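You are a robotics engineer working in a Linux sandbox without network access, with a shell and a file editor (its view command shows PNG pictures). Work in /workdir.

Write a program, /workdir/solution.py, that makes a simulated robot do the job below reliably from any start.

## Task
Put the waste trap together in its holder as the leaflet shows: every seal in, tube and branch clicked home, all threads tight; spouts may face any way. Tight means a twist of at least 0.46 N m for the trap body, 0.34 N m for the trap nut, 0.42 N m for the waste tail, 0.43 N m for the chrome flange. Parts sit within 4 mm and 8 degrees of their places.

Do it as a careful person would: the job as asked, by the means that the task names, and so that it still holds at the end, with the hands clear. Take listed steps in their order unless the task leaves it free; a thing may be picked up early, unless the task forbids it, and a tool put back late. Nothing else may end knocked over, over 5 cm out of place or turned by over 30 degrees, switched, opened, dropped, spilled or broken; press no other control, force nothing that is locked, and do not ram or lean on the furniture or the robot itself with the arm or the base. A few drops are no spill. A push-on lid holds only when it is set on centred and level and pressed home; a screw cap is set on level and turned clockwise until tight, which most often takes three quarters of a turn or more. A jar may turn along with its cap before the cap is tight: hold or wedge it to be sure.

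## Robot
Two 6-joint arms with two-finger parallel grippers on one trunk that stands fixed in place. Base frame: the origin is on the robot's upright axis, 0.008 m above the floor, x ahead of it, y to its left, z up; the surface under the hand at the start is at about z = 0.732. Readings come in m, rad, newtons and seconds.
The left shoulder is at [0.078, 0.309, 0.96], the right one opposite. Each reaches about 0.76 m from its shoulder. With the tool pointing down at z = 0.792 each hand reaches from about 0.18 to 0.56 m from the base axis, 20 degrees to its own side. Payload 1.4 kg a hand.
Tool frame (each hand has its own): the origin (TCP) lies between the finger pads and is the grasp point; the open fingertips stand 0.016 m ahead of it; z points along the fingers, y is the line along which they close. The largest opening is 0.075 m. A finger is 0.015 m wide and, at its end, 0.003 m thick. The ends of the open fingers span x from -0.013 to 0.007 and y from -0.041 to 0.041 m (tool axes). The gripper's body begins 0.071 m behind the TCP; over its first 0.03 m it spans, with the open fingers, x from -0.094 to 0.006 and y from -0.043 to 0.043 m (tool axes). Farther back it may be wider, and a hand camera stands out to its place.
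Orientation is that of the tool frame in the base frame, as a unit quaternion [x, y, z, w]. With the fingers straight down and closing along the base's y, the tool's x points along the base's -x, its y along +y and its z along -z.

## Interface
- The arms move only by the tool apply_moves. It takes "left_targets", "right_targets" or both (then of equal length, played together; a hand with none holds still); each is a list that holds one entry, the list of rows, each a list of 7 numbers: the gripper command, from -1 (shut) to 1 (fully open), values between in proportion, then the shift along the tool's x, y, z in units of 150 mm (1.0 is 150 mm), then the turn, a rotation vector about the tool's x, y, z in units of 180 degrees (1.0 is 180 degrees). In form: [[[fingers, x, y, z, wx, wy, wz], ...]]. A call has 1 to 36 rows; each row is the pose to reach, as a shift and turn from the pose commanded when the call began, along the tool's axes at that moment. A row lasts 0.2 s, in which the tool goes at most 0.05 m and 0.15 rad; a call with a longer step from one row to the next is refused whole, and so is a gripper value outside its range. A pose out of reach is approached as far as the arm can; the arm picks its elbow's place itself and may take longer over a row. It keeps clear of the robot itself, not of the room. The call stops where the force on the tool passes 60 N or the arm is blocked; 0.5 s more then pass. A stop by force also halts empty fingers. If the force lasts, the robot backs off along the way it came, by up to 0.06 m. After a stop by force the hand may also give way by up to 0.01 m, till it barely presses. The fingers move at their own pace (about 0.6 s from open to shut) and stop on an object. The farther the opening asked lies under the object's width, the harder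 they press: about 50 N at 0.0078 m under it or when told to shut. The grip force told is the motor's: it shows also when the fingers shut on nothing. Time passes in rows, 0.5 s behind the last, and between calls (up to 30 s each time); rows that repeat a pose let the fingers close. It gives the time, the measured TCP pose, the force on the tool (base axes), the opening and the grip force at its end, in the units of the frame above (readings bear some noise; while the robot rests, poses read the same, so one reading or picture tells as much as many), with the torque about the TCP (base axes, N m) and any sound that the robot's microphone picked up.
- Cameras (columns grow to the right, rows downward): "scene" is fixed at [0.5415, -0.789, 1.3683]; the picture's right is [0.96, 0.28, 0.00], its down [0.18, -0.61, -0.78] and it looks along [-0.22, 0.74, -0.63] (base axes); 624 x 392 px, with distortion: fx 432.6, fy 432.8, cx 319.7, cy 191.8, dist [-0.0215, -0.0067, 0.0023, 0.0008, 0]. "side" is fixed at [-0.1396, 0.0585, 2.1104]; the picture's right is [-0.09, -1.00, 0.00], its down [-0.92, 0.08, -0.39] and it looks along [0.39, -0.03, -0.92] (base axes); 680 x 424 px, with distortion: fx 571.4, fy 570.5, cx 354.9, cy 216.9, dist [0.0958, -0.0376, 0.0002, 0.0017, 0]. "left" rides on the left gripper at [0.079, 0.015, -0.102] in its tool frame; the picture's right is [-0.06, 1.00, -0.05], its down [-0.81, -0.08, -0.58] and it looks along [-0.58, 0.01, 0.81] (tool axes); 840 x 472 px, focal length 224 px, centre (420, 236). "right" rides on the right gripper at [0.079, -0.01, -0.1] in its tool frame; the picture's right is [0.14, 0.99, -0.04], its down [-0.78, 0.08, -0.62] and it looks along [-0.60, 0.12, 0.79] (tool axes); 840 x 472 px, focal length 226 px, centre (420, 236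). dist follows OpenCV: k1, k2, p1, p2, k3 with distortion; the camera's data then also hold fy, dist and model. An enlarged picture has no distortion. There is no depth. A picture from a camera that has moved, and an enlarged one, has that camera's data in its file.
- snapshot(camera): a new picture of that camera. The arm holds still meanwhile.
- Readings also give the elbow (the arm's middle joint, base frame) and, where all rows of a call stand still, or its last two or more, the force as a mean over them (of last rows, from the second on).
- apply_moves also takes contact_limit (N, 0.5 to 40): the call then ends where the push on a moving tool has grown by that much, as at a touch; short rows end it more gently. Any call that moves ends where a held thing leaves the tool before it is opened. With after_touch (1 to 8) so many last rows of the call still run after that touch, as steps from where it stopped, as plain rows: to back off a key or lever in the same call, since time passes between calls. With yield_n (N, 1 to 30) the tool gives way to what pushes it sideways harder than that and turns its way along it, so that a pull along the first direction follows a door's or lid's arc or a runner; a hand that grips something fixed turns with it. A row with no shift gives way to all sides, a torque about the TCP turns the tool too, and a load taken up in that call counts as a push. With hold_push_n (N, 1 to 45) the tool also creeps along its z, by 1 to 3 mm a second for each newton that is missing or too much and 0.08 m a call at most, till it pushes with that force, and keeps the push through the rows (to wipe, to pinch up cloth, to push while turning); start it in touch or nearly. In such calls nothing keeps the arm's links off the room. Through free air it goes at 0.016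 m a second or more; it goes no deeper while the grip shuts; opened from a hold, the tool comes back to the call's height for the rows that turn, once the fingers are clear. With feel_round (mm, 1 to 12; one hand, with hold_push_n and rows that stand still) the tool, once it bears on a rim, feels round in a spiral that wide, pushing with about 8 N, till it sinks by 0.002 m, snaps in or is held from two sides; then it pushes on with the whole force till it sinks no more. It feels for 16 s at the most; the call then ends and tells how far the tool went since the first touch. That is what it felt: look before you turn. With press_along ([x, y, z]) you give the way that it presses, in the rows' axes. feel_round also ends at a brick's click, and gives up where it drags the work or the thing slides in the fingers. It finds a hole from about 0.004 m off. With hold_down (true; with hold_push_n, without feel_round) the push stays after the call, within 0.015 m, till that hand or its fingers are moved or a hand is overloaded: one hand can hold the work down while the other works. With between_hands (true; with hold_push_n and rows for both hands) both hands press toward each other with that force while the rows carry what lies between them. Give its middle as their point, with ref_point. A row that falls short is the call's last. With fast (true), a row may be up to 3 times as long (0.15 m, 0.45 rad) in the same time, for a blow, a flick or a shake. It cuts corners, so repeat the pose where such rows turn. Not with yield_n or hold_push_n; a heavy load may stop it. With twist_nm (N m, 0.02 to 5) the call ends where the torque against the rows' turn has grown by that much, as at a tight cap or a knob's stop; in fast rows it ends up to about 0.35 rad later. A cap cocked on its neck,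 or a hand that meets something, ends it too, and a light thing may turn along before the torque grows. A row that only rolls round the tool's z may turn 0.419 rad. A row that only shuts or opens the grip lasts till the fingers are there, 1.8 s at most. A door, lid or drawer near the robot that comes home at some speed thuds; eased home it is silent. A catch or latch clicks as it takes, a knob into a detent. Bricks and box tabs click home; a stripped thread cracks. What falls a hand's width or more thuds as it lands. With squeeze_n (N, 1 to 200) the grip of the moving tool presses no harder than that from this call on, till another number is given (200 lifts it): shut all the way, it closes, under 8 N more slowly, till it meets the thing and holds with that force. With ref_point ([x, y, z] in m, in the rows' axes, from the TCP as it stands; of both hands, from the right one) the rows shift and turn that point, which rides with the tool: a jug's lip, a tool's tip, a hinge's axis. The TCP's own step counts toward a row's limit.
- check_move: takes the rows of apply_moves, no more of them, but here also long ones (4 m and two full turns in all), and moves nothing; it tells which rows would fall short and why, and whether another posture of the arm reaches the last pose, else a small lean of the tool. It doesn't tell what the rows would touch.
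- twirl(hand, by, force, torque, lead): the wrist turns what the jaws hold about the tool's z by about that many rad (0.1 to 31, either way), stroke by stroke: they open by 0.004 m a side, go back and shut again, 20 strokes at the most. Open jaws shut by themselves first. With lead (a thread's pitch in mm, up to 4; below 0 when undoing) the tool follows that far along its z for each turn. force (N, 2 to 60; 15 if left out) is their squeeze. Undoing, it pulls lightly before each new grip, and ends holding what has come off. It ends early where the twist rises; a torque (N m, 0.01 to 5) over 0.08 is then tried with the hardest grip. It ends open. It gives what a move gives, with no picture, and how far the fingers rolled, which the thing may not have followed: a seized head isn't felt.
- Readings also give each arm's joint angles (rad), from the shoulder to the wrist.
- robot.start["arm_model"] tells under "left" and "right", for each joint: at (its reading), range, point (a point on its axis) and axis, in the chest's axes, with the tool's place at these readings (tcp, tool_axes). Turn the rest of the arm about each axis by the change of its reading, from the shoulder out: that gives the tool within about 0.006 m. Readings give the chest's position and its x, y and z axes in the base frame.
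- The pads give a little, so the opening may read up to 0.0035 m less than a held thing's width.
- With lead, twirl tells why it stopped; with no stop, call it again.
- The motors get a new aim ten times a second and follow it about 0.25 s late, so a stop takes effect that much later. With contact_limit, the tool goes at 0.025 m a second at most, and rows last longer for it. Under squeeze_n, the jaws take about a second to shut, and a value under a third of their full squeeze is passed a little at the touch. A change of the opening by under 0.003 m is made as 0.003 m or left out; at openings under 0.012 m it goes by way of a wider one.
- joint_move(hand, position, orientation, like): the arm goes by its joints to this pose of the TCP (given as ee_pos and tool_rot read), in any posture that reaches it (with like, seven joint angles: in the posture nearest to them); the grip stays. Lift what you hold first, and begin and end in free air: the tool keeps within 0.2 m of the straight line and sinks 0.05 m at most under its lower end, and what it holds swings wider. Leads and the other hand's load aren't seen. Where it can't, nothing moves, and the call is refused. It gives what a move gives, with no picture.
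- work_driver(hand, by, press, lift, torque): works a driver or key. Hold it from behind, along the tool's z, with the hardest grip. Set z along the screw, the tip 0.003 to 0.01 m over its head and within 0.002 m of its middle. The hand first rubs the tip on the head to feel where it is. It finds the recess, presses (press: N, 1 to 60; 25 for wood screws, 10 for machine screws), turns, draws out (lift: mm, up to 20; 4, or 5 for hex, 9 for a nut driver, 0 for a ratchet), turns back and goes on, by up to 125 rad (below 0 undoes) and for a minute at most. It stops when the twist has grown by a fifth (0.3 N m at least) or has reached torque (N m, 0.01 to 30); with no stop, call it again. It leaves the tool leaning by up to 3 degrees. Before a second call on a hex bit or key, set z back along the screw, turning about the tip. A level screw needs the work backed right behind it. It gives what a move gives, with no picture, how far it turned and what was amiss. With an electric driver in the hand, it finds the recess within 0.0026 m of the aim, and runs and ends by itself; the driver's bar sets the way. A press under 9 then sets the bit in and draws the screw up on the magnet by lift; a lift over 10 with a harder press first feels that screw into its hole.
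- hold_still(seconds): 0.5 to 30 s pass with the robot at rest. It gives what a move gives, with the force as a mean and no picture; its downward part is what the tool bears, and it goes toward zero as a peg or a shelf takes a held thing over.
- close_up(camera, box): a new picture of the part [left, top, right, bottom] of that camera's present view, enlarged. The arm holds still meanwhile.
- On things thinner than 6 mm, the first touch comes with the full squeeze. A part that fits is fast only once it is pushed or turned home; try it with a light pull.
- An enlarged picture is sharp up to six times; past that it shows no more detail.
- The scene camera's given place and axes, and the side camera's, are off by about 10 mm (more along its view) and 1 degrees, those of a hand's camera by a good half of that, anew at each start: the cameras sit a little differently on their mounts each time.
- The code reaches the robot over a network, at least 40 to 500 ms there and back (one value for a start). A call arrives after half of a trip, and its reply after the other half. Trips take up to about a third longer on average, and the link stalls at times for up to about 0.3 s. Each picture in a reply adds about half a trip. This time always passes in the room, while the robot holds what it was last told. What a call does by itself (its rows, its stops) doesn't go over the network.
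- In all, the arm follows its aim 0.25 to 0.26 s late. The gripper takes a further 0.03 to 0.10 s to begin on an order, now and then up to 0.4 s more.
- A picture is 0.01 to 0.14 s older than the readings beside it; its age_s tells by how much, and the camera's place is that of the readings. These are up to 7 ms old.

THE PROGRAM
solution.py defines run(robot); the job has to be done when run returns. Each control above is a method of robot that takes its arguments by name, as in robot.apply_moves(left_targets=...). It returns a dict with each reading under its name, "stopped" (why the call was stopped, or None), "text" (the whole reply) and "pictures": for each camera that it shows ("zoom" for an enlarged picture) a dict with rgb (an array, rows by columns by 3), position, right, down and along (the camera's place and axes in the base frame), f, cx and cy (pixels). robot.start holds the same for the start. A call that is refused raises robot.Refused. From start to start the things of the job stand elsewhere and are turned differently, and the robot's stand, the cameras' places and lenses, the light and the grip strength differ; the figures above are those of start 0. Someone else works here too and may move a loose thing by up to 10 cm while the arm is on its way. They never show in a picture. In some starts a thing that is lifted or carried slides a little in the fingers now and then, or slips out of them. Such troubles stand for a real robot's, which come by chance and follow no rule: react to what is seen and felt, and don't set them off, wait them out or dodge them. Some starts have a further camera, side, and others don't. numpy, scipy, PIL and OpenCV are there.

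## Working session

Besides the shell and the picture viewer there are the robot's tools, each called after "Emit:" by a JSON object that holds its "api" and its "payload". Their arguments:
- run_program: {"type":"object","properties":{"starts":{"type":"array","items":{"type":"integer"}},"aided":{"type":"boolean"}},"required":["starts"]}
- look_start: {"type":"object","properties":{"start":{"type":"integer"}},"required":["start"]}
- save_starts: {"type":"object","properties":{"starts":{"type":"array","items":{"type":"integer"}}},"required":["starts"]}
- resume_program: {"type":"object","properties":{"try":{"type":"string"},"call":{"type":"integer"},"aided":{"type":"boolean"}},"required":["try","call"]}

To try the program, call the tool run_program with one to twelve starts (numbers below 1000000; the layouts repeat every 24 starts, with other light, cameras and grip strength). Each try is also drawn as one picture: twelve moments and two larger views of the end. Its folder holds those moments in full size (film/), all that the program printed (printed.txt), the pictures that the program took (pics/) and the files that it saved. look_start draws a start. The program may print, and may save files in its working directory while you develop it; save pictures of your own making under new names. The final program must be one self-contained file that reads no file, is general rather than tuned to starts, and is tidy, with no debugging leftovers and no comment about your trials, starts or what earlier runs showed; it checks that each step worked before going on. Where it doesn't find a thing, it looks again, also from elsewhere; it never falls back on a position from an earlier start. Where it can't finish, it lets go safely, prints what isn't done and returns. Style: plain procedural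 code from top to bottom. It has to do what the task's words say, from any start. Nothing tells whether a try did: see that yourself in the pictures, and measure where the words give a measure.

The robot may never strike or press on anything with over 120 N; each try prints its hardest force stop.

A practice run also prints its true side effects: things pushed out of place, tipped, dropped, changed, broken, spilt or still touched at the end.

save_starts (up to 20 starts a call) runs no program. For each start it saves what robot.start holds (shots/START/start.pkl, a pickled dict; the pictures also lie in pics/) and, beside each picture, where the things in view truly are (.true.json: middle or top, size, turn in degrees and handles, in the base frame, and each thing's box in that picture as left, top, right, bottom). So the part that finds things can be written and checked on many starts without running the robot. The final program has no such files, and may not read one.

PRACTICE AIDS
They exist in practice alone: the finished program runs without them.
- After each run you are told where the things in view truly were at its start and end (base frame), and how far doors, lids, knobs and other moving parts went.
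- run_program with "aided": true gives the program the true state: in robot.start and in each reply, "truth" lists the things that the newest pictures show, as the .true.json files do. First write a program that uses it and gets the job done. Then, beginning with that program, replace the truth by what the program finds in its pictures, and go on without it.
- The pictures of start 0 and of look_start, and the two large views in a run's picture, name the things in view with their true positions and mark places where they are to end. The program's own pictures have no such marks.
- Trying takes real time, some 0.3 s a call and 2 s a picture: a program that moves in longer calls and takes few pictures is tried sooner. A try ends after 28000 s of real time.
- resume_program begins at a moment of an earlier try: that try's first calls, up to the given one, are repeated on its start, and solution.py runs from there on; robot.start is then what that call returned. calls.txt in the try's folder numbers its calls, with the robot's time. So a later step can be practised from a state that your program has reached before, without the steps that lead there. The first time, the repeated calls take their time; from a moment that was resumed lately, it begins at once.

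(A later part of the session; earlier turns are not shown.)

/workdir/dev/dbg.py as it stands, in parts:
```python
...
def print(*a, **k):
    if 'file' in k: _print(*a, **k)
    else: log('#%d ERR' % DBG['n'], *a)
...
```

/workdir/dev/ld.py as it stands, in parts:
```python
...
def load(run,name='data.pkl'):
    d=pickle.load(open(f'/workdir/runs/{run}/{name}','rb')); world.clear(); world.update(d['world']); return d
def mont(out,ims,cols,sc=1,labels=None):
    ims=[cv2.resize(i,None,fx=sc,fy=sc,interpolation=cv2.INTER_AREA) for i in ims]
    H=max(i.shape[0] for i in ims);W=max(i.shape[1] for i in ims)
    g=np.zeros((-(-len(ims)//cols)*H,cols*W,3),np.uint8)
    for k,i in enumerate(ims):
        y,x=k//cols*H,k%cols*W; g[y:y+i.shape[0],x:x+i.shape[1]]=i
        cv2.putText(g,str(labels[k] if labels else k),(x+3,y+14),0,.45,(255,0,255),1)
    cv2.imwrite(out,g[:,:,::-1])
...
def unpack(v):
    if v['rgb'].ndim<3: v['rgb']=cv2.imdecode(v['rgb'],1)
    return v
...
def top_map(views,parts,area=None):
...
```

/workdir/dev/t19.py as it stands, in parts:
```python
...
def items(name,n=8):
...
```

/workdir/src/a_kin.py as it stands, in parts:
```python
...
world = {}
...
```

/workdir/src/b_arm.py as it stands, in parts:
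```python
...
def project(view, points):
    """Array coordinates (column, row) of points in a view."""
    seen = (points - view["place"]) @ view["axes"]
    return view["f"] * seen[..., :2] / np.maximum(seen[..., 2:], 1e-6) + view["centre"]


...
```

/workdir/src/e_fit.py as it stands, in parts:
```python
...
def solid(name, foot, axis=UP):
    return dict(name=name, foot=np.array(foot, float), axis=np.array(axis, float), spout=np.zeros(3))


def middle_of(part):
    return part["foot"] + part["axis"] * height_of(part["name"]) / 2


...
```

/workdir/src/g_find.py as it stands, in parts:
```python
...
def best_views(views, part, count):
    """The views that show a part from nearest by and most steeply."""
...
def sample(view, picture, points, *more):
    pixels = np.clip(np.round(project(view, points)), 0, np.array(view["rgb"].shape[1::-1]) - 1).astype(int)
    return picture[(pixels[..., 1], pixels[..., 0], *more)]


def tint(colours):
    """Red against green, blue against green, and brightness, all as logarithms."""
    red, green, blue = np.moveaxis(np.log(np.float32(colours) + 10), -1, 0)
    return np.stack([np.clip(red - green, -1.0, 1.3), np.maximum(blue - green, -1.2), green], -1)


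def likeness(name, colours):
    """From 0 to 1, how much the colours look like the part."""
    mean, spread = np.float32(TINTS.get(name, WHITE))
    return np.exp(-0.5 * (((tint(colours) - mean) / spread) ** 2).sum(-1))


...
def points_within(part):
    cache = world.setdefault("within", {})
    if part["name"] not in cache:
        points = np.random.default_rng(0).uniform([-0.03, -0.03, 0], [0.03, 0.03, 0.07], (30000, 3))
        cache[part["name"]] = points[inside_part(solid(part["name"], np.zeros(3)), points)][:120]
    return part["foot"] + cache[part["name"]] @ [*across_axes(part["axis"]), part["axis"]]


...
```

```bash
cd /workdir && cat src/g_find.py && cat dev/ld.py && ls runs/043_start74/*.pkl | head -30
```

```text
# ---------------------------------------------------------------- finding the board and the parts

CELL = 1.5 * MM
WORK_AREA = np.array([[0.14, -0.58], [0.84, 0.62]])


def cell_places(area, z=0.0):
    x, y = (np.arange(low, high, CELL, dtype=np.float32) for low, high in area.T)
    return np.stack(np.broadcast_arrays(x[:, None], y, np.float32(z)), -1)


def from_above(view, picture, area, z):
    """A picture laid onto the level plane at height z, as cells of the area (rows along x)."""
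    steps = np.array([[0, CELL, 0], [CELL, 0, 0], [*area[0], z] - view["place"]]) @ view["axes"]
    lens = np.array([[view["f"], 0, view["centre"][0]], [0, view["f"], view["centre"][1]], [0, 0, 1]])
    size = [len(np.arange(low, high, CELL)) for low, high in area.T[::-1]]
    return cv2.warpPerspective(picture, lens @ steps.T, size, flags=cv2.INTER_LINEAR | cv2.WARP_INVERSE_MAP,
                               borderMode=cv2.BORDER_REPLICATE)


def view_weights(views, area, z):
    """How much each view counts for each cell: near and steep views count most."""
    weights = []
    for view in views:
        sight = cell_places(area, z) - np.float32(view["place"])
        distance = np.linalg.norm(sight, axis=-1)
        shown = from_above(view, np.pad(clear_of_hand(view)[4:-4, 4:-4], 4), area, z) * (sight @ view["axes"][:, 2] > 0)
        weights.append(shown * (sight[..., 2] / distance) ** 2 * np.minimum(0.25 / distance, 1))
    return np.float32(weights / (np.sum(weights, axis=0) + 0.05))


def greenness(view):
    red, green, blue = np.moveaxis(cv2.GaussianBlur(np.float32(view["rgb"]), (0, 0), 0.7), -1, 0)
    return np.clip((np.log((green + 10) / (red + 10)) - 0.24) / 0.12, 0, 1) * (green > 0.85 * blue)


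def green_share(views, area, z):
    """For each cell at height z, the share of the views that see the green board behind it."""
    return sum(weight * from_above(view, greenness(view), area, z) for view, weight in zip(views, view_weights(views, area, z)))


def level_edges(views, weights, area, z):
    """The edges on which the views agree at height z, as cosine and sine of their doubled direction."""
    total = 0
    for view, weight in zip(views, weights):
        flat = cv2.GaussianBlur(np.float32(from_above(view, view["rgb"], area, z)), (0, 0), 0.6)
        dx, dy = cv2.Scharr(flat, -1, 0, 1), cv2.Scharr(flat, -1, 1, 0)
        xx, xy, yy = (np.einsum("ijk,ijk->ij", a, b) for a, b in ((dx, dx), (dx, dy), (dy, dy)))
        total = total + np.stack([xx - yy, 2 * xy]) * (weight / (xx + yy + (32 * 14) ** 2))
    return total


def open_rims(name, flipped):
    """Radius, height and visible share of the rims that a standing part shows from above."""
    corners = section(name)
    ways = heading(np.arange(12) * np.pi / 6) * 0.6 + UP * (-0.8 if flipped else 0.8)
    sight = (corners @ [[1, 0, 0], [0, 0, 1]])[:, None] + np.arange(0.5, 60)[:, None, None, None] * MM * ways
    shares = 1 - inside_part(solid(name, np.zeros(3)), sight).any(0).mean(1)
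    return [(radius, height_of(name) - height if flipped else height, share)
            for (radius, height), share in zip(corners, shares) if radius > 5 * MM and share > 0.3]


def standing_scores(views, area, feet, flipped=False):
    """For each (name, height of its lower end), a map of how well its rims fit the edges about each cell."""
    weights, levels = view_weights(views, area, feet[0][1] + 0.03), {}
    x, y = np.mgrid[-22:23, -22:23] * CELL
    for name, foot in feet:
        total, mass = 0, 0
        for radius, height, share in open_rims(name, flipped):
            level = round((foot + height) / (3 * MM))
            if level not in levels:
                levels[level] = level_edges(views, weights, area, level * 3 * MM)
            band = share * np.clip(1 - np.abs(np.hypot(x, y) - radius) / CELL, 0, 1)
            total += sum(cv2.filter2D(edges, -1, band * wave(2 * np.arctan2(y, x))) for edges, wave in zip(levels[level], (np.cos, np.sin)))
            mass += share * band.sum()
        yield total / np.float32(mass)


def peaks(score, area, count):
    """The places and values of a map's highest local maxima."""
    rows, columns = np.nonzero((score == cv2.dilate(score, np.ones((15, 15)))) & (score > 0))
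    best = np.argsort(-score[rows, columns])[:count]
    return [(area[0] + CELL * np.array([rows[i], columns[i]]), score[rows[i], columns[i]]) for i in best]


def board_outline(views, z):
    green = cv2.morphologyEx(np.uint8(green_share(views, WORK_AREA, z) > 0.35), cv2.MORPH_OPEN, np.ones((7, 7)))
    outline = max(cv2.findContours(green, cv2.RETR_EXTERNAL, cv2.CHAIN_APPROX_SIMPLE)[0], key=cv2.contourArea)
    return WORK_AREA[0] + CELL * cv2.boxPoints(cv2.minAreaRect(outline))[:, ::-1]


def find_board(views):
    """The board's middle, axes and height; the height is the one at which the seals on their bars are sharpest."""
    heights = np.arange(0.723, 0.785, 3 * MM)
    corners = board_outline(views, heights.mean())
    area = np.array([corners.min(0) - 0.05, corners.max(0) + 0.05])
    scores = [score.max() for score in standing_scores(views, area, [(name, z + BAR_HEIGHT) for z in heights for name in RINGS])]
    z = heights[ndimage.gaussian_filter1d(np.reshape(scores, (len(heights), -1)).sum(1), 1).argmax()]
    corners = board_outline(views, z)
    along = unit(np.r_[max(np.diff(corners, axis=0), key=np.linalg.norm), 0])
    along *= np.sign(along[1])
    world["board"] = dict(centre=np.r_[corners.mean(0), z], axes=np.transpose([np.cross(along, UP), along, UP]), area=area)


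def best_views(views, part, count):
    """The views that show a part from nearest by and most steeply."""
    def worth(view):
        sight, box = view["place"] - middle_of(part), box_around(part, 0)
        return np.mean(in_picture(view, box) & ~behind_hand(view, box)) ** 3 * sight[2] / (sight @ sight)

    return [view for view in sorted(views, key=worth, reverse=True)[:count] if worth(view) > 0.1]


def sample(view, picture, points, *more):
    pixels = np.clip(np.round(project(view, points)), 0, np.array(view["rgb"].shape[1::-1]) - 1).astype(int)
    return picture[(pixels[..., 1], pixels[..., 0], *more)]


def tint(colours):
    """Red against green, blue against green, and brightness, all as logarithms."""
    red, green, blue = np.moveaxis(np.log(np.float32(colours) + 10), -1, 0)
    return np.stack([np.clip(red - green, -1.0, 1.3), np.maximum(blue - green, -1.2), green], -1)


def likeness(name, colours):
    """From 0 to 1, how much the colours look like the part."""
    mean, spread = np.float32(TINTS.get(name, WHITE))
    return np.exp(-0.5 * (((tint(colours) - mean) / spread) ** 2).sum(-1))


def colour_match(name, views, points):
    return np.mean([likeness(name, sample(view, view["rgb"], points)) for view in views], axis=0)


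def points_within(part):
    cache = world.setdefault("within", {})
    if part["name"] not in cache:
        points = np.random.default_rng(0).uniform([-0.03, -0.03, 0], [0.03, 0.03, 0.07], (30000, 3))
        cache[part["name"]] = points[inside_part(solid(part["name"], np.zeros(3)), points)][:120]
    return part["foot"] + cache[part["name"]] @ [*across_axes(part["axis"]), part["axis"]]


def edge_match(part, views, shifts):
    """For each shift of a part, how well its edges cover those in the views."""
    total = np.zeros(len(shifts))
    for view in views:
        if "maps" not in view:
            view["maps"] = np.stack([np.int8(127 * one) for one in edge_maps(view, 1.0)], -1)
        points, directions = visible_edges(part, view, spacing=3 * MM)
        if len(points):
            total += sample(view, view["maps"], points + shifts[:, None], direction_bins(view, points, directions)).mean(1) / 127
    return total / len(views)


def judge(part, views, step=CELL):
    """Shift a guess to where it fits best, and score it by its rims, its other edges and its colour."""
    steps = step * np.arange(-3, 4)
    shifts = np.stack(np.meshgrid(steps, steps, [-2 * MM, 0, 2 * MM]), -1).reshape(-1, 3)
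    edges = edge_match(part, views, shifts)
    part = moved(part, shifts[edges.argmax()])
    colour = colour_match(part["name"], views, points_within(part)).mean()
    return dict(part, score=(part.get("rims", 3 * edges.max()) + 3 * edges.max()) * colour)


def board_height():
    return world["board"]["centre"][2]


def beyond_board(points):
    """How far points lie outside the board's outline; negative inside."""
    offset = (points - world["board"]["centre"]) @ world["board"]["axes"]
    return (np.abs(offset[..., :2]) - BOARD_HALF).max(-1)


def standing_guesses(feet, views, area, flipped=False):
    guesses = []
    for (name, z), scores in zip(feet, standing_scores(views, area, feet, flipped)):
        ranked = []
        for place, rims in peaks(scores, area, 40):
            guess = dict(solid(name, [*place, z + flipped * height_of(name)], -UP if flipped else UP), rims=rims)
            near = best_views(views, guess, 6)
            if near and beyond_board(guess["foot"]) < (0.08 if z < board_height() else 0.04):
                ranked.append((rims * colour_match(name, near, points_within(guess)).mean(), guess, near))
        guesses += [judge(guess, near) for _, guess, near in sorted(ranked, key=lambda entry: -entry[0])[:6]]
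    return guesses


def toppled(name, place, azimuth, tilt):
    """A part that rests on the board with its middle over a place and its top tilted toward the azimuth."""
    part = solid(name, np.zeros(3), np.sin(tilt) * heading(azimuth) + np.cos(tilt) * UP)
    return moved(part, np.r_[place[:2] - middle_of(part)[:2], board_height() - extent(part)[0]])


def lying_guesses(name, views, area, known):
    """Guesses for a part that lies on its side, where its colour shows and no known part is."""
    tilts = np.multiply(TOPPLED.get(name, [90]), DEG)
    cells = cell_places(area, middle_of(toppled(name, UP, 0.0, tilts[0]))[2])
    match = sum(weight * colour_match(name, [view], cells) for view, weight in zip(views, view_weights(views, area, cells[0, 0, 2])))
    match *= beyond_board(cells) < 0.03
    for shape in (shape for part in known for shape in cylinders_of(part)):
        match *= cylinder_distance(cells, *shape) > 3 * MM
    guesses = []
    for place, _ in peaks(cv2.GaussianBlur(np.float32(match), (0, 0), 8), area, 5):
        tries = [toppled(name, place, angle * DEG, tilt) for angle in range(0, 180 if name == "dip tube" else 360, 12) for tilt in tilts]
        near = best_views(views, tries[0], 5)
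        if near:
            best = max((judge(guess, near, 2 * CELL) for guess in tries), key=lambda guess: guess["score"])
            tries = [moved(best, along * best["axis"] * [1, 1, 0], UP * angle * DEG)
                     for angle in (-8, -4, 0, 4, 8) for along in (-0.008, 0, 0.008)]
            guesses.append(max((judge(guess, near) for guess in tries), key=lambda guess: guess["score"]))
    return guesses


def share_out(guesses, known):
    """Choose among the guesses so that each part has its own place and the scores add up highest."""
    def same_place(one, other):
        return np.linalg.norm((middle_of(one) - middle_of(other))[:2]) < 0.033

    sites, names = [], sorted({guess["name"] for guess in guesses})
    for guess in sorted(guesses, key=lambda guess: -guess["score"]):
        if not any(same_place(guess, part) for part in known):
            site = next((site for site in sites if same_place(guess, next(iter(site.values())))), None)
            if site is None:
                sites.append(site := {})
            site.setdefault(guess["name"], guess)
    scores = np.reshape([site[name]["score"] if name in site else 0 for site in sites for name in names], (len(sites), len(names)))
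    return [sites[i][names[j]] for i, j in zip(*linear_sum_assignment(-scores)) if scores[i, j] > 0.08]


def with_spout(part, views):
    """Add the direction of a part's spout: the one in which all views show its colour."""
    views, (first, second) = best_views(views, part, 6), across_axes(part["axis"])
    if part["name"] not in SPOUTS or not views:
        return part
    height, radius, reach = SPOUTS[part["name"]]
    angles = np.arange(0, 360, 5)[:, None] * DEG
    ways = np.cos(angles) * first + np.sin(angles) * second
    points = np.array([part["foot"] + far * ways + (height + up * radius) * part["axis"] + aside * radius * np.cross(part["axis"], ways)
                       for far in np.linspace(0.032, reach - 0.002, 5) for aside, up in ((0, 0), (-0.7, 0), (0.7, 0), (0, 0.7), (0, -0.7))])
    match = np.sort([colour_match(part["name"], [view], points) for view in views], axis=0)[:4].mean((0, 1))
    return dict(part, spout=ways[ndimage.gaussian_filter1d(match, 1, mode="wrap").argmax()])


def find_parts(views):
    area = world["board"]["area"]
    feet = [(name, board_height() + BAR_HEIGHT * (name in RINGS)) for name in SECTIONS if name != "dip tube"]
    parts = [with_spout(part, views) for part in share_out(standing_guesses(feet, views, area), [])]
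    parts += share_out(lying_guesses("dip tube", views, area, parts), parts)
    world["parts"] = {part["name"]: part for part in parts}
    world["bars"] = [part for part in parts if part["name"] in RINGS]
import glob,pickle,sys,os
for _f in sorted(glob.glob('/workdir/src/[a-y]_*.py')): exec(compile(open(_f).read(),_f,'exec'))
np.set_printoptions(precision=3,suppress=True,linewidth=200)
def load(run,name='data.pkl'):
    d=pickle.load(open(f'/workdir/runs/{run}/{name}','rb')); world.clear(); world.update(d['world']); return d
def mont(out,ims,cols,sc=1,labels=None):
    ims=[cv2.resize(i,None,fx=sc,fy=sc,interpolation=cv2.INTER_AREA) for i in ims]
    H=max(i.shape[0] for i in ims);W=max(i.shape[1] for i in ims)
    g=np.zeros((-(-len(ims)//cols)*H,cols*W,3),np.uint8)
    for k,i in enumerate(ims):
        y,x=k//cols*H,k%cols*W; g[y:y+i.shape[0],x:x+i.shape[1]]=i
        cv2.putText(g,str(labels[k] if labels else k),(x+3,y+14),0,.45,(255,0,255),1)
    cv2.imwrite(out,g[:,:,::-1])
def draw(view,parts,others=(),im=None,col=(255,0,0),rad=1):
    im=view['rgb'].copy() if im is None else im
    P,_=group_edges(parts,view,others)
    for u in project(view,P): cv2.circle(im,(int(round(u[0]*16)),int(round(u[1]*16))),rad*16 if rad else 6,col,-1,cv2.LINE_AA,4)
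    return im
def tsolid(t):
    c=np.array([*t['centre'][:2],t['foot_top_z'][0]])
    if t['name'] in('trap body','hose branch','overflow collar'): c=c-heading(t['yaw']*DEG)*(t['size'][0]-t['size'][1])/2
    return solid(t['name'],c)
def unpack(v):
    if v['rgb'].ndim<3: v['rgb']=cv2.imdecode(v['rgb'],1)
    return v
sys.path.insert(0,'/workdir/dev'); import truth as TR, time
def survey_data(s):
    d=load(f'008_start{s}'); f=pickle.load(open(f'/workdir/runs/008_start{s}/fit.pkl','rb'))
    for h in HANDS: world[h]['fit']=f[h]
    T=TR.truth(s); T.update(d['truth'])
    return [locate_camera(unpack(v)) for v in d['views']],T
def rigid(A,B,scale=False):
    a,b=A.mean(0),B.mean(0); U,S,Vt=np.linalg.svd((B-b).T@(A-a)); D=np.eye(len(a)); D[-1,-1]=np.linalg.det(U@Vt); R=U@D@Vt
    k=(S*np.diag(D)).sum()/((A-a)**2).sum() if scale else 1
    return k*R,b-k*R@a
def top_map(views,parts,area=None):
    area=world['board']['area'] if area is None else area; z=board_height()+.014
    w=view_weights(views,area,z)**2; w/=w.sum(0)+1e-6; im=np.uint8(sum(a[...,None]*from_above(v,v['rgb'],area,z) for v,a in zip(views,w)))
    u=lambda p:tuple(int(x) for x in np.round((p[:2]-area[0])/CELL)[::-1])
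    for p in parts:
        if abs(p['axis'][2])>.7: cv2.circle(im,u(p['foot']),int(radius_of(p['name'])/CELL)+2,(255,0,255),1)
        else: cv2.line(im,u(p['foot']),u(p['foot']+p['axis']*height_of(p['name'])),(255,0,0),2)
        if p['spout'].any(): cv2.line(im,u(p['foot']),u(p['foot']+.05*p['spout']),(255,0,0),2)
        if 'bar' in p: cv2.line(im,u(p['foot']-.035*p['bar']),u(p['foot']+.035*p['bar']),(255,0,0),1)
        cv2.putText(im,p['name'].split()[0 if p['name'] in RINGS else -1][:4]+'%.0f'%(100*p.get('score',0)),u(middle_of(p)+[.045,-.035,0]),0,.5,(255,255,0),1)
    return im
def found(s):
    world.clear(); world.update(pickle.load(open(f'/workdir/runs/008_start{s}/world.pkl','rb')))
    world['bars']=[p for p in world['parts'].values() if p['name'] in RINGS]
    for h in HANDS: world[h]['load']=None
runs/043_start74/ck63.pkl
runs/043_start74/sv.pkl
runs/043_start74/views103.pkl
runs/043_start74/views109.pkl
runs/043_start74/views115.pkl
runs/043_start74/views121.pkl
runs/043_start74/views127.pkl
runs/043_start74/views133.pkl
runs/043_start74/views139.pkl
runs/043_start74/views145.pkl
runs/043_start74/views152.pkl
runs/043_start74/views160.pkl
runs/043_start74/views166.pkl
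runs/043_start74/views174.pkl
runs/043_start74/views180.pkl
runs/043_start74/views186.pkl
runs/043_start74/views192.pkl
runs/043_start74/views198.pkl
runs/043_start74/views205.pkl
runs/043_start74/views211.pkl
runs/043_start74/views217.pkl
runs/043_start74/views223.pkl
runs/043_start74/views229.pkl
runs/043_start74/views235.pkl
runs/043_start74/views241.pkl
runs/043_start74/views247.pkl
runs/043_start74/views254.pkl
runs/043_start74/views260.pkl
runs/043_start74/views266.pkl
runs/043_start74/views272.pkl
```

```bash
cd /workdir && sed -n 1,96p src/a_kin.py && cat > dev/u10.py <<'E'
exec(open('/workdir/dev/ld.py').read())
V,w,T=pickle.load(open('/workdir/runs/043_start74/views63.pkl','rb')); world.update(w)
V=[unpack(v) for v in V]
im=top_map(V,list(world['parts'].values()))
g=solid('black cup seal',[.284,.155,.747])
near=best_views(V,g,6); crops=[]
for v in near:
    u=project(v,middle_of(g)).astype(int); c=v['rgb'][max(u[1]-50,0):u[1]+50,max(u[0]-60,0):u[0]+60]; crops.append(cv2.resize(c,None,fx=1.5,fy=1.5))
    col=sample(v,v['rgb'],points_within(g)); print(v['hand'],np.median(col,0),np.median(tint(col),0),np.std(tint(col),0),likeness('black cup seal',col).mean())
mont('/workdir/dev/b.png',crops,3); b=cv2.imread('/workdir/dev/b.png')[:,:,::-1]
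mont('/workdir/dev/a.png',[im,b],2)
print({n:round(float(p['score']),2) for n,p in world['parts'].items()})
E
python3 dev/u10.py
```

```text
import cv2
import numpy as np
from scipy import ndimage
from scipy.optimize import linear_sum_assignment
from scipy.spatial.transform import Rotation

MM = 0.001
DEG = np.pi / 180
UP = np.array([0.0, 0.0, 1.0])
HANDS = ("left", "right")
SIDE = {"left": 1, "right": -1}
FULL_GAP = 0.075
PINCH = np.array([0.0, 0.0, 0.008])  # the spot between the pads through which a held part's axis runs

# Arm: swing, shoulder, elbow, wrist pitch, wrist yaw, roll (the same signs for both arms).
UPPER_ARM, FOREARM, ELBOW_KINK = 0.264, 0.2522, 0.2402
WRIST_LINK, HAND_LINK, HAND_OFFSET = 0.074, 0.1664, 0.044
JOINT_LOW = np.array([-2.0, -1.536, 0.45, -1.536, -1.536, -2.059])
JOINT_HIGH = np.array([2.0, 2.059, 3.054, 1.536, 1.536, 2.059])

# What the program knows: the robot, its last reply, the hands, the board and the parts.
world = {}


# ---------------------------------------------------------------- geometry

def unit(v):
    return v / np.maximum(np.linalg.norm(v, axis=-1, keepdims=True), 1e-12)


def turn(vector):
    return Rotation.from_rotvec(vector).as_matrix()


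def turn_vector(matrix):
    return Rotation.from_matrix(matrix).as_rotvec()


def heading(angle):
    return np.stack([np.cos(angle), np.sin(angle), 0.0 * angle], -1)


def azimuth_of(vector):
    return np.arctan2(vector[..., 1], vector[..., 0])


def tool_axes(azimuth, lean):
    """Tool axes with a level closing line; the fingers lean from straight down toward the azimuth."""
    azimuth, lean = np.broadcast_arrays(np.asarray(azimuth, float), np.asarray(lean, float))
    ahead, cos, sin = heading(azimuth), np.cos(lean)[..., None], np.sin(lean)[..., None]
    return np.stack([-cos * ahead - sin * UP, heading(azimuth + np.pi / 2), sin * ahead - cos * UP], -1)


def shoulder(hand):
    return np.array([0.06, 0.3 * SIDE[hand], 0.96])


def arm_at(hand, q):
    """Tool position, tool axes, and the shoulder, elbow, wrist and hand joints' places."""
    swing, lift, bend, pitch, yaw, roll = np.moveaxis(np.asarray(q, float), -1, 0)
    out, across = heading(swing), heading(swing + np.pi / 2)

    def direction(angle):
        return np.sin(angle)[..., None] * out + np.cos(angle)[..., None] * UP

    root = shoulder(hand) + 0.02 * out
    elbow = root + UPPER_ARM * direction(lift)
    wrist = elbow + FOREARM * direction(lift + bend - ELBOW_KINK)
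    link, level_x = direction(lift + bend + pitch), direction(lift + bend + pitch + np.pi / 2)
    knuckle = wrist + WRIST_LINK * link
    z = np.cos(yaw)[..., None] * link + np.sin(yaw)[..., None] * across
    x = np.cos(roll)[..., None] * level_x + np.sin(roll)[..., None] * np.cross(z, level_x)
    axes = np.stack([x, np.cross(z, x), z], -1)
    return knuckle + HAND_LINK * z + HAND_OFFSET * x, axes, np.stack([root, elbow, wrist, knuckle], -2)


def joints_for(hand, position, axes):
    x, z = axes[..., 0], axes[..., 2]
    knuckle = position - HAND_LINK * z - HAND_OFFSET * x - shoulder(hand)
    swing = azimuth_of(knuckle)
    out, across = heading(swing), heading(swing + np.pi / 2)
    yaw = np.arcsin(np.clip((z * across).sum(-1), -1, 1))
    link = np.arctan2((z * out).sum(-1), z[..., 2])
    link = np.where(link < -np.pi / 4, link + 2 * np.pi, link)
    far = (knuckle * out).sum(-1) - 0.02 - WRIST_LINK * np.sin(link)
    high = knuckle[..., 2] - WRIST_LINK * np.cos(link)
    bend = np.arccos(np.clip((far ** 2 + high ** 2 - UPPER_ARM ** 2 - FOREARM ** 2) / (2 * UPPER_ARM * FOREARM), -1, 1))
    lift = np.arctan2(far, high) - np.arctan2(FOREARM * np.sin(bend), UPPER_ARM + FOREARM * np.cos(bend))
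    level_x = np.cos(link)[..., None] * out - np.sin(link)[..., None] * UP
    roll = np.arctan2((x * np.cross(z, level_x)).sum(-1), (x * level_x).sum(-1))
    return np.stack([swing, lift, bend + ELBOW_KINK, link - lift - bend - ELBOW_KINK, yaw, roll], -1)


def joint_room(q):
    """How far, in rad, the joint that is nearest to an end of its range is from it."""
    return np.minimum(q - JOINT_LOW, JOINT_HIGH - q).min(-1)
left [8. 8. 1.] [ 0.    -0.405  2.89 ] [0.296 0.177 0.314] 0.13851815
left [ 8.  19.5  7.5] [-0.452 -0.498  3.384] [0.461 0.173 0.397] 0.130829
left [7. 9. 3.] [-0.331 -0.413  2.944] [0.359 0.192 0.397] 0.13134678
right [ 7.  17.5  6. ] [-0.347 -0.461  3.314] [0.408 0.199 0.461] 0.13756512
right [10. 27. 13.] [-0.452 -0.435  3.611] [0.365 0.198 0.521] 0.16545302
left [6. 6. 1.] [-0.114 -0.341  2.773] [0.354 0.198 0.361] 0.1309514
{'trap nut': 1.25, 'blue washer': 1.12, 'hose branch': 1.03, 'trap cup': 0.97, 'trap body': 0.91, 'chrome flange': 0.71, 'black cup seal': 0.28, 'red pipe seal': 0.64, 'overflow collar': 0.63, 'orange sink seal': 0.57, 'waste tail': 0.45, 'yellow slip ring': 0.42, 'basin stopper': 0.13, 'dip tube': 1.14}
```

View /workdir/dev/a.png

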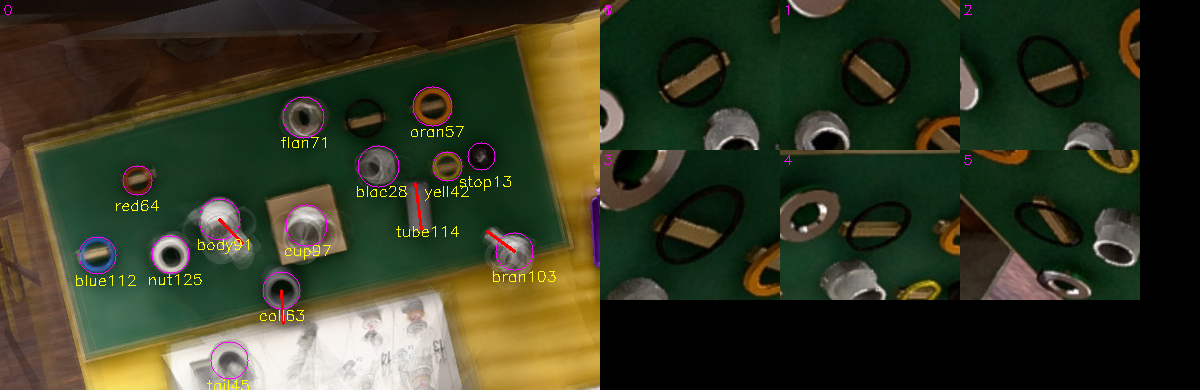

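```bash
cd /workdir && cat src/d_shape.py && cat src/e_fit.py
```

```text
# ---------------------------------------------------------------- the parts

def ring(inner, outer, height):
    return [(inner, 0), (outer, 0), (outer, height), (inner, height)]


# Half sections of the parts, (radius, height) in mm.
SECTIONS = {
    "trap cup": [(0, 18), (29.5, 18), (29.5, 36.2), (25.1, 36.2), (25.1, 51), (24.05, 52), (21.5, 52), (21.5, 19), (0, 19)],
    "black cup seal": ring(26.2, 29.5, 4),
    "trap body": [(26.2, 0), (29.5, 0), (29.5, 14), (27.5, 14), (27.5, 45), (22.5, 50), (20.55, 50), (20.55, 64), (19.45, 65),
                  (17.45, 65), (16.4, 64), (16.4, 30)],
    "dip tube": [(13.05, 0), (15, 0), (16, 1), (16, 69), (15, 70), (13.05, 70)],
    "red pipe seal": ring(17, 20, 5),
    "yellow slip ring": ring(17, 20, 4),
    "trap nut": [(21.7, 0), (25.5, 0), (25.5, 22), (23.5, 24), (16.55, 24), (16.55, 20.8), (21.7, 20.8)],
    "hose branch": [(16.6, 0), (20.5, 0), (20.5, 37), (25.5, 37), (25.5, 40), (20.6, 40), (20.6, 54.8), (19.45, 56), (14.4, 56),
                    (14.4, 20)],
    "blue washer": ring(21.65, 25.5, 4),
    "waste tail": [(21.7, 0), (25.5, 0), (25.5, 18), (19.5, 18), (19.5, 41), (18.5, 42), (17.45, 42), (16.4, 41), (16.4, 14),
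                   (21.7, 14)],
    "overflow collar": ring(20.3, 25.5, 20),
    "orange sink seal": ring(20.55, 27, 6),
    "chrome flange": [(12.85, 0), (15.4, 0), (15.4, 20), (29, 20), (29, 26.5), (27.4, 28), (16, 28), (12.85, 24.9)],
    "basin stopper": [(0, 0), (11.4, 0), (11.4, 9.8), (19, 9.8), (19, 12.8), (16.5, 14.9), (7.5, 14.9), (7.5, 25.9),
                      (5.9, 27.5), (0, 27.5)],
}

# Spouts: height of the centre line, radius, reach from the part's axis.
SPOUTS = {"trap body": (30 * MM, 14 * MM, 52 * MM), "hose branch": (20 * MM, 10 * MM, 48 * MM),
          "overflow collar": (10 * MM, 7.5 * MM, 45 * MM)}
# The tilts, in degrees, at which parts come to rest when they topple, where that is not flat on their sides.
TOPPLED = {"chrome flange": (56, 90), "basin stopper": (52, 131), "waste tail": (90, 104), "hose branch": (82,)}
# The thin rings are laid out on wooden bars.
RINGS = ("black cup seal", "red pipe seal", "yellow slip ring", "blue washer", "orange sink seal")
BAR_HEIGHT = 8 * MM
# Tints (see tint) and their spreads; the parts not listed are white.
WHITE = (0, -0.03, 5.3), (0.15, 0.18, 0.55)
GREY = (0, 0, 4.9), (0.15, 0.18, 0.42)
BLACK = (-0.1, -0.08, 3.7), (0.36, 0.3, 0.55)
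TINTS = {"black cup seal": BLACK, "basin stopper": BLACK, "dip tube": GREY, "overflow collar": GREY,
         "chrome flange": ((0, -0.05, 5.1), (0.22, 0.28, 0.9)), "red pipe seal": ((1.0, -0.3, 4.3), (0.33, 0.6, 0.6)),
         "orange sink seal": ((0.5, -0.9, 5.05), (0.17, 0.7, 0.5)), "yellow slip ring": ((0.06, -0.8, 5.35), (0.13, 0.45, 0.5)),
         "blue washer": ((-0.65, 0.5, 4.8), (0.4, 0.25, 0.6)), "paper": ((0, -0.05, 5.45), (0.15, 0.18, 0.35)),
         "board": ((-0.7, -0.4, 4.6), (0.25, 0.3, 0.7))}
BOARD_HALF, BOARD_STEP = np.array([0.1725, 0.38]), 10 * MM
# In the leaflet's order: the part over or into whose rim each one goes, and how far under that rim its foot ends, in mm.
SEATS = {"black cup seal": ("trap cup", 16), "trap body": ("trap cup", 12.5), "dip tube": ("trap body", 26.5),
         "red pipe seal": ("dip tube", 43.5), "yellow slip ring": ("dip tube", 38.5), "trap nut": ("dip tube", 54),
         "hose branch": ("dip tube", 16), "blue washer": ("hose branch", 15.5), "waste tail": ("hose branch", 12),
         "overflow collar": ("waste tail", 23.7), "orange sink seal": ("waste tail", 3.7), "chrome flange": ("waste tail", 17.5),
         "basin stopper": ("chrome flange", 10)}
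# The radius, in mm, at which each part meets that rim.
BORES = {"black cup seal": 26.2, "trap body": 26.2, "dip tube": 16, "red pipe seal": 17, "yellow slip ring": 17, "trap nut": 16.5,
         "hose branch": 16.6, "blue washer": 21.6, "waste tail": 21.6, "overflow collar": 20.3, "orange sink seal": 20.6,
         "chrome flange": 15.4, "basin stopper": 11.4}
GOES_INSIDE = ("dip tube", "chrome flange", "basin stopper")
CLICKS = ("dip tube", "hose branch")
TIGHT = {"trap body": 0.46, "trap nut": 0.34, "waste tail": 0.42, "chrome flange": 0.43}
THREAD_LENGTH, THREAD_TURN = 6.5 * MM, 910 * DEG
MOUTHS = {"trap nut": 20.8 * MM}  # height of the edge that meets the rim, where this is not the foot


def section(name):
    return np.array(SECTIONS[name], float) * MM


def height_of(name):
    return section(name)[:, 1].max()


def radius_of(name):
    return section(name)[:, 0].max()


def solid(name, foot, axis=UP):
    return dict(name=name, foot=np.array(foot, float), axis=np.array(axis, float), spout=np.zeros(3))


def middle_of(part):
    return part["foot"] + part["axis"] * height_of(part["name"]) / 2


def top_of(part):
    return part["foot"] + part["axis"] * height_of(part["name"])


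def extent(part):
    """The heights of a part's lowest and highest points."""
    radii, heights = section(part["name"]).T
    levels, spreads = part["foot"][2] + heights * part["axis"][2], radii * np.hypot(*part["axis"][:2])
    return (levels - spreads).min(), (levels + spreads).max()


def is_lying(part):
    return abs(part["axis"][2]) < 0.7


def turned_over(part):
    return dict(part, foot=top_of(part), axis=-part["axis"])


def across_axes(axis):
    first = unit(np.cross(axis, [0.6, 0.8, 0.0] if abs(axis[2]) > 0.5 else UP))
    return first, np.cross(axis, first)


def box_around(part, margin):
    first, second = across_axes(part["axis"])
    angles = np.arange(8)[:, None] * np.pi / 4
    rim = (radius_of(part["name"]) + margin) * (np.cos(angles) * first + np.sin(angles) * second)
    return part["foot"] + np.r_[rim - margin * part["axis"], rim + (height_of(part["name"]) + margin) * part["axis"]]


def cylinders_of(part):
    """Cylinders (foot, axis, radius, length) that enclose a part and its spout."""
    shapes = [(part["foot"], part["axis"], radius_of(part["name"]), height_of(part["name"]))]
    if part["spout"].any():
        height, radius, reach = SPOUTS[part["name"]]
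        shapes.append((part["foot"] + height * part["axis"] + 0.02 * part["spout"], part["spout"], radius, reach - 0.02))
    return shapes


def cylinder_distance(points, foot, axis, radius, length):
    offset = points - foot
    along = offset @ axis
    out = np.sqrt(np.maximum(np.einsum("...i,...i", offset, offset) - along ** 2, 0)) - radius
    beyond = np.abs(along - length / 2) - length / 2
    return np.hypot(np.maximum(out, 0), np.maximum(beyond, 0)) + np.minimum(np.maximum(out, beyond), 0)


# ---------------------------------------------------------------- fitting a part's edges to a picture

def inside_part(part, points):
    filled = world.setdefault("filled", {})
    if part["name"] not in filled:
        corners = np.int32(np.round(section(part["name"]) / (0.1 * MM)))
        filled[part["name"]] = cv2.erode(cv2.fillPoly(np.zeros((800, 400), np.uint8), [corners + 2], 1), np.ones((5, 5))) > 0
    offset = points - part["foot"]
    height = offset @ part["axis"]
    radius = np.sqrt(np.maximum((offset ** 2).sum(-1) - height ** 2, 0))
    return filled[part["name"]][np.clip(height * 1e4 + 2.5, 0, 799).astype(int), np.clip(radius * 1e4 + 2.5, 5, 399).astype(int)]


def behind_hand(view, points):
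    position, axes, _ = arm_at(view["hand"], view["q"])
    start = (points - position) @ axes
    way = (view["place"] - position) @ axes - start
    half = view["gap"] / 2
    pieces = [[(0, -side, 0, -half), (0, side, 0.35, half + 0.009), (1, 0, 0, 0.008), (0, 0, 1, 0.017), (-1, 0, 1, 0.019)]
              for side in (-1, 1)]
    pieces.append([(0, 0, 1, -0.055), (1, 0, 0, 0.014), (0, 1, 0, 0.07), (0, -1, 0, 0.07), (-1, 0, 0, 0.1)])
    hidden = np.zeros(len(points), bool)
    for planes in map(np.array, pieces):
        slope = way @ planes[:, :3].T
        meet = (planes[:, 3] - start @ planes[:, :3].T) / np.where(np.abs(slope) < 1e-9, 1e-9, slope)
        hidden |= np.where(slope < 0, meet, 0).max(1) < np.where(slope >= 0, meet, 1).min(1)
    return hidden


def in_picture(view, points, border=3):
    pixels = project(view, points)
    return ((pixels > border) & (pixels < np.array(view["rgb"].shape[1::-1]) - 1 - border)).all(-1)


def visible_edges(part, view, others=(), spacing=1.5 * MM):
    """Points on the part's rims and flanks that the view can show, and the edges' directions there."""
    corners, axis = section(part["name"]), part["axis"]
    eye = view["place"] - part["foot"]
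    toward = unit(eye - (eye @ axis) * axis)
    sideways, points, directions = np.cross(axis, toward), [], []
    for (radius, height), (next_radius, next_height) in zip(corners, np.roll(corners, -1, axis=0)):
        if radius > 0:
            angles = np.linspace(0, 2 * np.pi, int(2 * np.pi * radius / spacing), endpoint=False)[:, None]
            points.append(height * axis + radius * (np.cos(angles) * toward + np.sin(angles) * sideways))
            directions.append(np.cos(angles) * sideways - np.sin(angles) * toward)
        if radius == next_radius > 0 and next_height - height > 2.5 * MM and eye @ toward > 1.5 * radius:
            heights = np.arange(height + spacing / 4, next_height, spacing / 2)[:, None]
            cos = radius / (eye @ toward)
            for side in (-1, 1):
                points.append(heights * axis + radius * (cos * toward + side * np.sqrt(1 - cos ** 2) * sideways))
                directions.append(axis + 0 * heights)
    points, directions = part["foot"] + np.concatenate(points), np.concatenate(directions)
    keep = in_picture(view, points) & ~behind_hand(view, points)
    points, directions = points[keep], directions[keep]
    lengths = np.r_[np.arange(0.5, 12, 0.7), np.arange(12, 90, 1.5)][:, None, None] * MM
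    sight = points + lengths * unit(view["place"] - points)
    keep = ~np.any([inside_part(thing, sight).any(0) for thing in (part, *others)], axis=0)
    return points[keep], directions[keep]


def edge_normals(view, points, directions):
    along = unit(project(view, points + 0.1 * MM * directions) - project(view, points))
    return along[..., ::-1] * [1, -1]


def edge_tensor(rgb, blur):
    """Products of the colour gradients, (xx, xy, yy) per pixel, in units of the picture's grain."""
    smooth = cv2.GaussianBlur(np.float32(rgb), (0, 0), blur)
    dx, dy = cv2.Scharr(smooth, -1, 1, 0) / 32, cv2.Scharr(smooth, -1, 0, 1) / 32
    tensor = np.stack([(dx * dx).sum(-1), (dx * dy).sum(-1), (dy * dy).sum(-1)], -1)
    return tensor / np.float32(4 * np.median(tensor[::3, ::3, 0] + tensor[::3, ::3, 2]) + 2.0)


def edge_strength(tensor, normals):
    x, y = normals[..., 0], normals[..., 1]
    across = tensor[..., 0] * x * x + 2 * tensor[..., 1] * x * y + tensor[..., 2] * y * y
    along = tensor[..., 0] + tensor[..., 2] - across
    return np.maximum(np.sqrt(np.maximum(across, 0)) - 1.5 * np.sqrt(np.maximum(along, 0)), 0)


def nearest_edges(view, pixels, normals, reach):
    """For each point, how many pixels along its normal the likeliest edge lies, and how clear that is."""
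    if "tensor" not in view:
        view["tensor"] = edge_tensor(view["rgb"], 0.9)
    steps = np.arange(-np.ceil(reach) - 1, np.ceil(reach) + 1.5, 0.5)
    spots = np.float32(pixels[:, None] + steps[:, None] * normals[:, None])
    strength = edge_strength(cv2.remap(view["tensor"], spots, None, cv2.INTER_LINEAR), normals[:, None])
    before, here, after = strength[:, :-2], strength[:, 1:-1], strength[:, 2:]
    clear = np.where((here >= before) & (here > after), here / (here + 2), 0)
    rows, best = np.arange(len(pixels)), (clear * np.exp(-0.7 * (steps[1:-1] / reach) ** 2)).argmax(1)
    before, here, after = before[rows, best], here[rows, best], after[rows, best]
    return steps[1:-1][best] + 0.25 * np.clip((after - before) / np.maximum(2 * here - before - after, 1e-6), -1, 1), clear[rows, best]


def pixels_per_metre(view, point):
    return view["f"] / ((point - view["place"]) @ view["axes"][:, 2])


def moved(part, shift, rotation=np.zeros(3), pivot=None):
    pivot, matrix = middle_of(part) if pivot is None else pivot, turn(rotation)
    return dict(part, foot=pivot + shift + matrix @ (part["foot"] - pivot), axis=matrix @ part["axis"], spout=matrix @ part["spout"])


def edge_maps(view, shrink):
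    """For twelve directions, how much clearer than its surroundings an edge is at each pixel of the shrunk picture."""
    small = cv2.resize(view["rgb"], None, fx=shrink, fy=shrink, interpolation=cv2.INTER_AREA)
    tensor, maps = edge_tensor(small, 0.8), []
    for angle in np.arange(12) * np.pi / 12:
        strength = edge_strength(tensor, np.float32([np.cos(angle), np.sin(angle)]))
        strength = strength / (strength + 2)
        maps.append(cv2.GaussianBlur(strength, (0, 0), 0.8) - cv2.GaussianBlur(strength, (0, 0), 5))
    return maps


def direction_bins(view, points, directions):
    normals = edge_normals(view, points, directions)
    return np.round(np.arctan2(normals[..., 1], normals[..., 0]) * 12 / np.pi).astype(int) % 12


def rough_shift(view, points, directions, sideways, depth):
    """The shift of some edges, within the limits across and along the view, that best covers the picture's edges."""
    if len(points) < 10:
        return np.zeros(3)
    centre = points.mean(0)
    shrink = min(1.0, 2000 / pixels_per_metre(view, centre))
    reach = int(sideways * shrink * pixels_per_metre(view, centre)) + 1
    maps = [np.pad(one, reach + 40) for one in edge_maps(view, shrink)]
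    last_pixel = np.array(maps[0].shape[::-1]) - 2 * reach - 1
    bins, offsets = direction_bins(view, points, directions), np.arange(-reach, reach + 1)
    likely = 1 - 0.2 * (offsets[:, None] ** 2 + offsets ** 2) / reach ** 2
    line, best = unit(centre - view["place"]), (-np.inf, np.zeros(3))
    for farther in np.linspace(-depth, depth, 2 * int(depth / (0.012 * np.linalg.norm(centre - view["place"]))) + 3):
        pixels = np.round((project(view, points + farther * line) + 0.5) * shrink - 0.5).astype(int) + 40
        total = np.zeros_like(likely)
        for (column, row), direction in zip(np.clip(pixels, 0, last_pixel), bins):
            total += maps[direction][row:row + len(offsets), column:column + len(offsets)]
        total *= likely * (1 - 0.1 * (farther / depth) ** 2)
        row, column = np.unravel_index(total.argmax(), total.shape)
        if total.max() > best[0]:
            there = centre + farther * line
            across = view["axes"][:, :2] @ offsets[[column, row]] / (shrink * pixels_per_metre(view, there))
            best = (total.max(), farther * line + across)
    return best[1]


def fit_edges(sightings, pivot, shift_spread, tilt_spread, reaches=(1.5, 1.0, 0.7, 0.5, 0.4), finder=nearest_edges):
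    """Shift and turn about the pivot that bring edges (view, points, directions) onto those in the pictures.

    The third result is the share of the edges that were found.
    """
    spread, total = np.r_[np.broadcast_to(shift_spread, 3), np.broadcast_to(tilt_spread, 3)], np.zeros(6)
    sightings = [sighting for sighting in sightings if len(sighting[1]) >= 10]
    if not sightings:
        return total[:3], total[3:], 0.0
    for reach in reaches:
        matrix, slopes, misses, weights = turn(total[3:]), [], [], []
        for view, points, directions in sightings:
            levers, scale = (points - pivot) @ matrix.T, pixels_per_metre(view, pivot)
            points = pivot + total[:3] + levers
            pixels, normals = project(view, points), edge_normals(view, points, directions @ matrix.T)
            miss, clear = finder(view, pixels, normals, max(reach * MM * scale, 1.0 + reach))
            slope = np.transpose([((project(view, points + 1e-5 * e) - pixels) * normals).sum(1) * 1e5 for e in np.eye(3)])
            blur = max(0.35 * reach * MM * scale, 0.5)
            slopes.append(np.c_[slope, np.cross(levers, slope)] / blur)
            misses.append(miss / blur)
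            weights.append(clear)
        slopes, misses, weights, step = np.concatenate(slopes), np.concatenate(misses), np.concatenate(weights), np.zeros(6)
        for _ in range(4):
            weighted = slopes * (0.3 * weights / (1 + (misses - slopes @ step) ** 2) ** 2)[:, None]
            step = np.linalg.solve(weighted.T @ slopes + np.diag(spread ** -2.0), weighted.T @ misses - total / spread ** 2)
        total += step
    return total[:3], total[3:], float(np.mean(np.minimum(2 * weights, 1) * (np.abs(misses - slopes @ step) < 1.5)))


def group_edges(parts, view, others, spacing=1.5 * MM):
    edges = [visible_edges(part, view, [p for p in (*parts, *others) if p is not part], spacing) for part in parts]
    return np.concatenate([e[0] for e in edges]), np.concatenate([e[1] for e in edges])


def refine(parts, views, others=(), shift_spread=5 * MM, tilt_spread=0.5 * DEG, **options):
    """Move a rigid group of parts onto the edges in the views. Returns it and the share of its edges that were found."""
    pivot = middle_of(parts[-1])
    sightings = [(view, *group_edges(parts, view, others)) for view in views]
    shift, rotation, share = fit_edges(sightings, pivot, shift_spread, tilt_spread, **options)
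    return [moved(part, shift, rotation, pivot) for part in parts], share


def measure(parts, view, others=(), sideways=8 * MM, depth=8 * MM, tilt_spread=0.5 * DEG):
    """Find a rigid group of parts near where it is expected in a view."""
    shift = rough_shift(view, *group_edges(parts, view, others, 2 * MM), sideways, depth)
    return refine([moved(part, shift) for part in parts], [view], others, tilt_spread=tilt_spread)
```

Emit:
{"api": "save_starts", "payload": {"starts": [120,121,122,123,124,125,126,127,128,129,130,131,132,133,134,135,136,137,138,139]}}

```text
shots/120: start.pkl, pics/000_scene.true.json, pics/000_right.true.json, pics/000_left.true.json, pics/000_side.true.json
shots/121: start.pkl, pics/000_scene.true.json, pics/000_right.true.json, pics/000_left.true.json, pics/000_side.true.json
shots/122: start.pkl, pics/000_scene.true.json, pics/000_right.true.json, pics/000_left.true.json, pics/000_side.true.json
shots/123: start.pkl, pics/000_scene.true.json, pics/000_right.true.json, pics/000_left.true.json, pics/000_side.true.json
shots/124: start.pkl, pics/000_scene.true.json, pics/000_right.true.json, pics/000_left.true.json, pics/000_side.true.json
shots/125: start.pkl, pics/000_scene.true.json, pics/000_right.true.json, pics/000_left.true.json, pics/000_side.true.json
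shots/126: start.pkl, pics/000_scene.true.json, pics/000_right.true.json, pics/000_left.true.json, pics/000_side.true.json
shots/127: start.pkl, pics/000_scene.true.json, pics/000_right.true.json, pics/000_left.true.json, pics/000_side.true.json
shots/128: start.pkl, pics/000_scene.true.json, pics/000_right.true.json, pics/000_left.true.json, pics/000_side.true.json
shots/129: start.pkl, pics/000_scene.true.json, pics/000_right.true.json, pics/000_left.true.json, pics/000_side.true.json
shots/130: start.pkl, pics/000_scene.true.json, pics/000_right.true.json, pics/000_left.true.json, pics/000_side.true.json
shots/131: start.pkl, pics/000_scene.true.json, pics/000_right.true.json, pics/000_left.true.json, pics/000_side.true.json
shots/132: start.pkl, pics/000_scene.true.json, pics/000_right.true.json, pics/000_left.true.json, pics/000_side.true.json
shots/133: start.pkl, pics/000_scene.true.json, pics/000_right.true.json, pics/000_left.true.json, pics/000_side.true.json
shots/134: start.pkl, pics/000_scene.true.json, pics/000_right.true.json, pics/000_left.true.json, pics/000_side.true.json
shots/135: start.pkl, pics/000_scene.true.json, pics/000_right.true.json, pics/000_left.true.json, pics/000_side.true.json
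shots/136: start.pkl, pics/000_scene.true.json, pics/000_right.true.json, pics/000_left.true.json, pics/000_side.true.json
shots/137: start.pkl, pics/000_scene.true.json, pics/000_right.true.json, pics/000_left.true.json, pics/000_side.true.json
shots/138: start.pkl, pics/000_scene.true.json, pics/000_right.true.json, pics/000_left.true.json, pics/000_side.true.json
shots/139: start.pkl, pics/000_scene.true.json, pics/000_right.true.json, pics/000_left.true.json, pics/000_side.true.json
```

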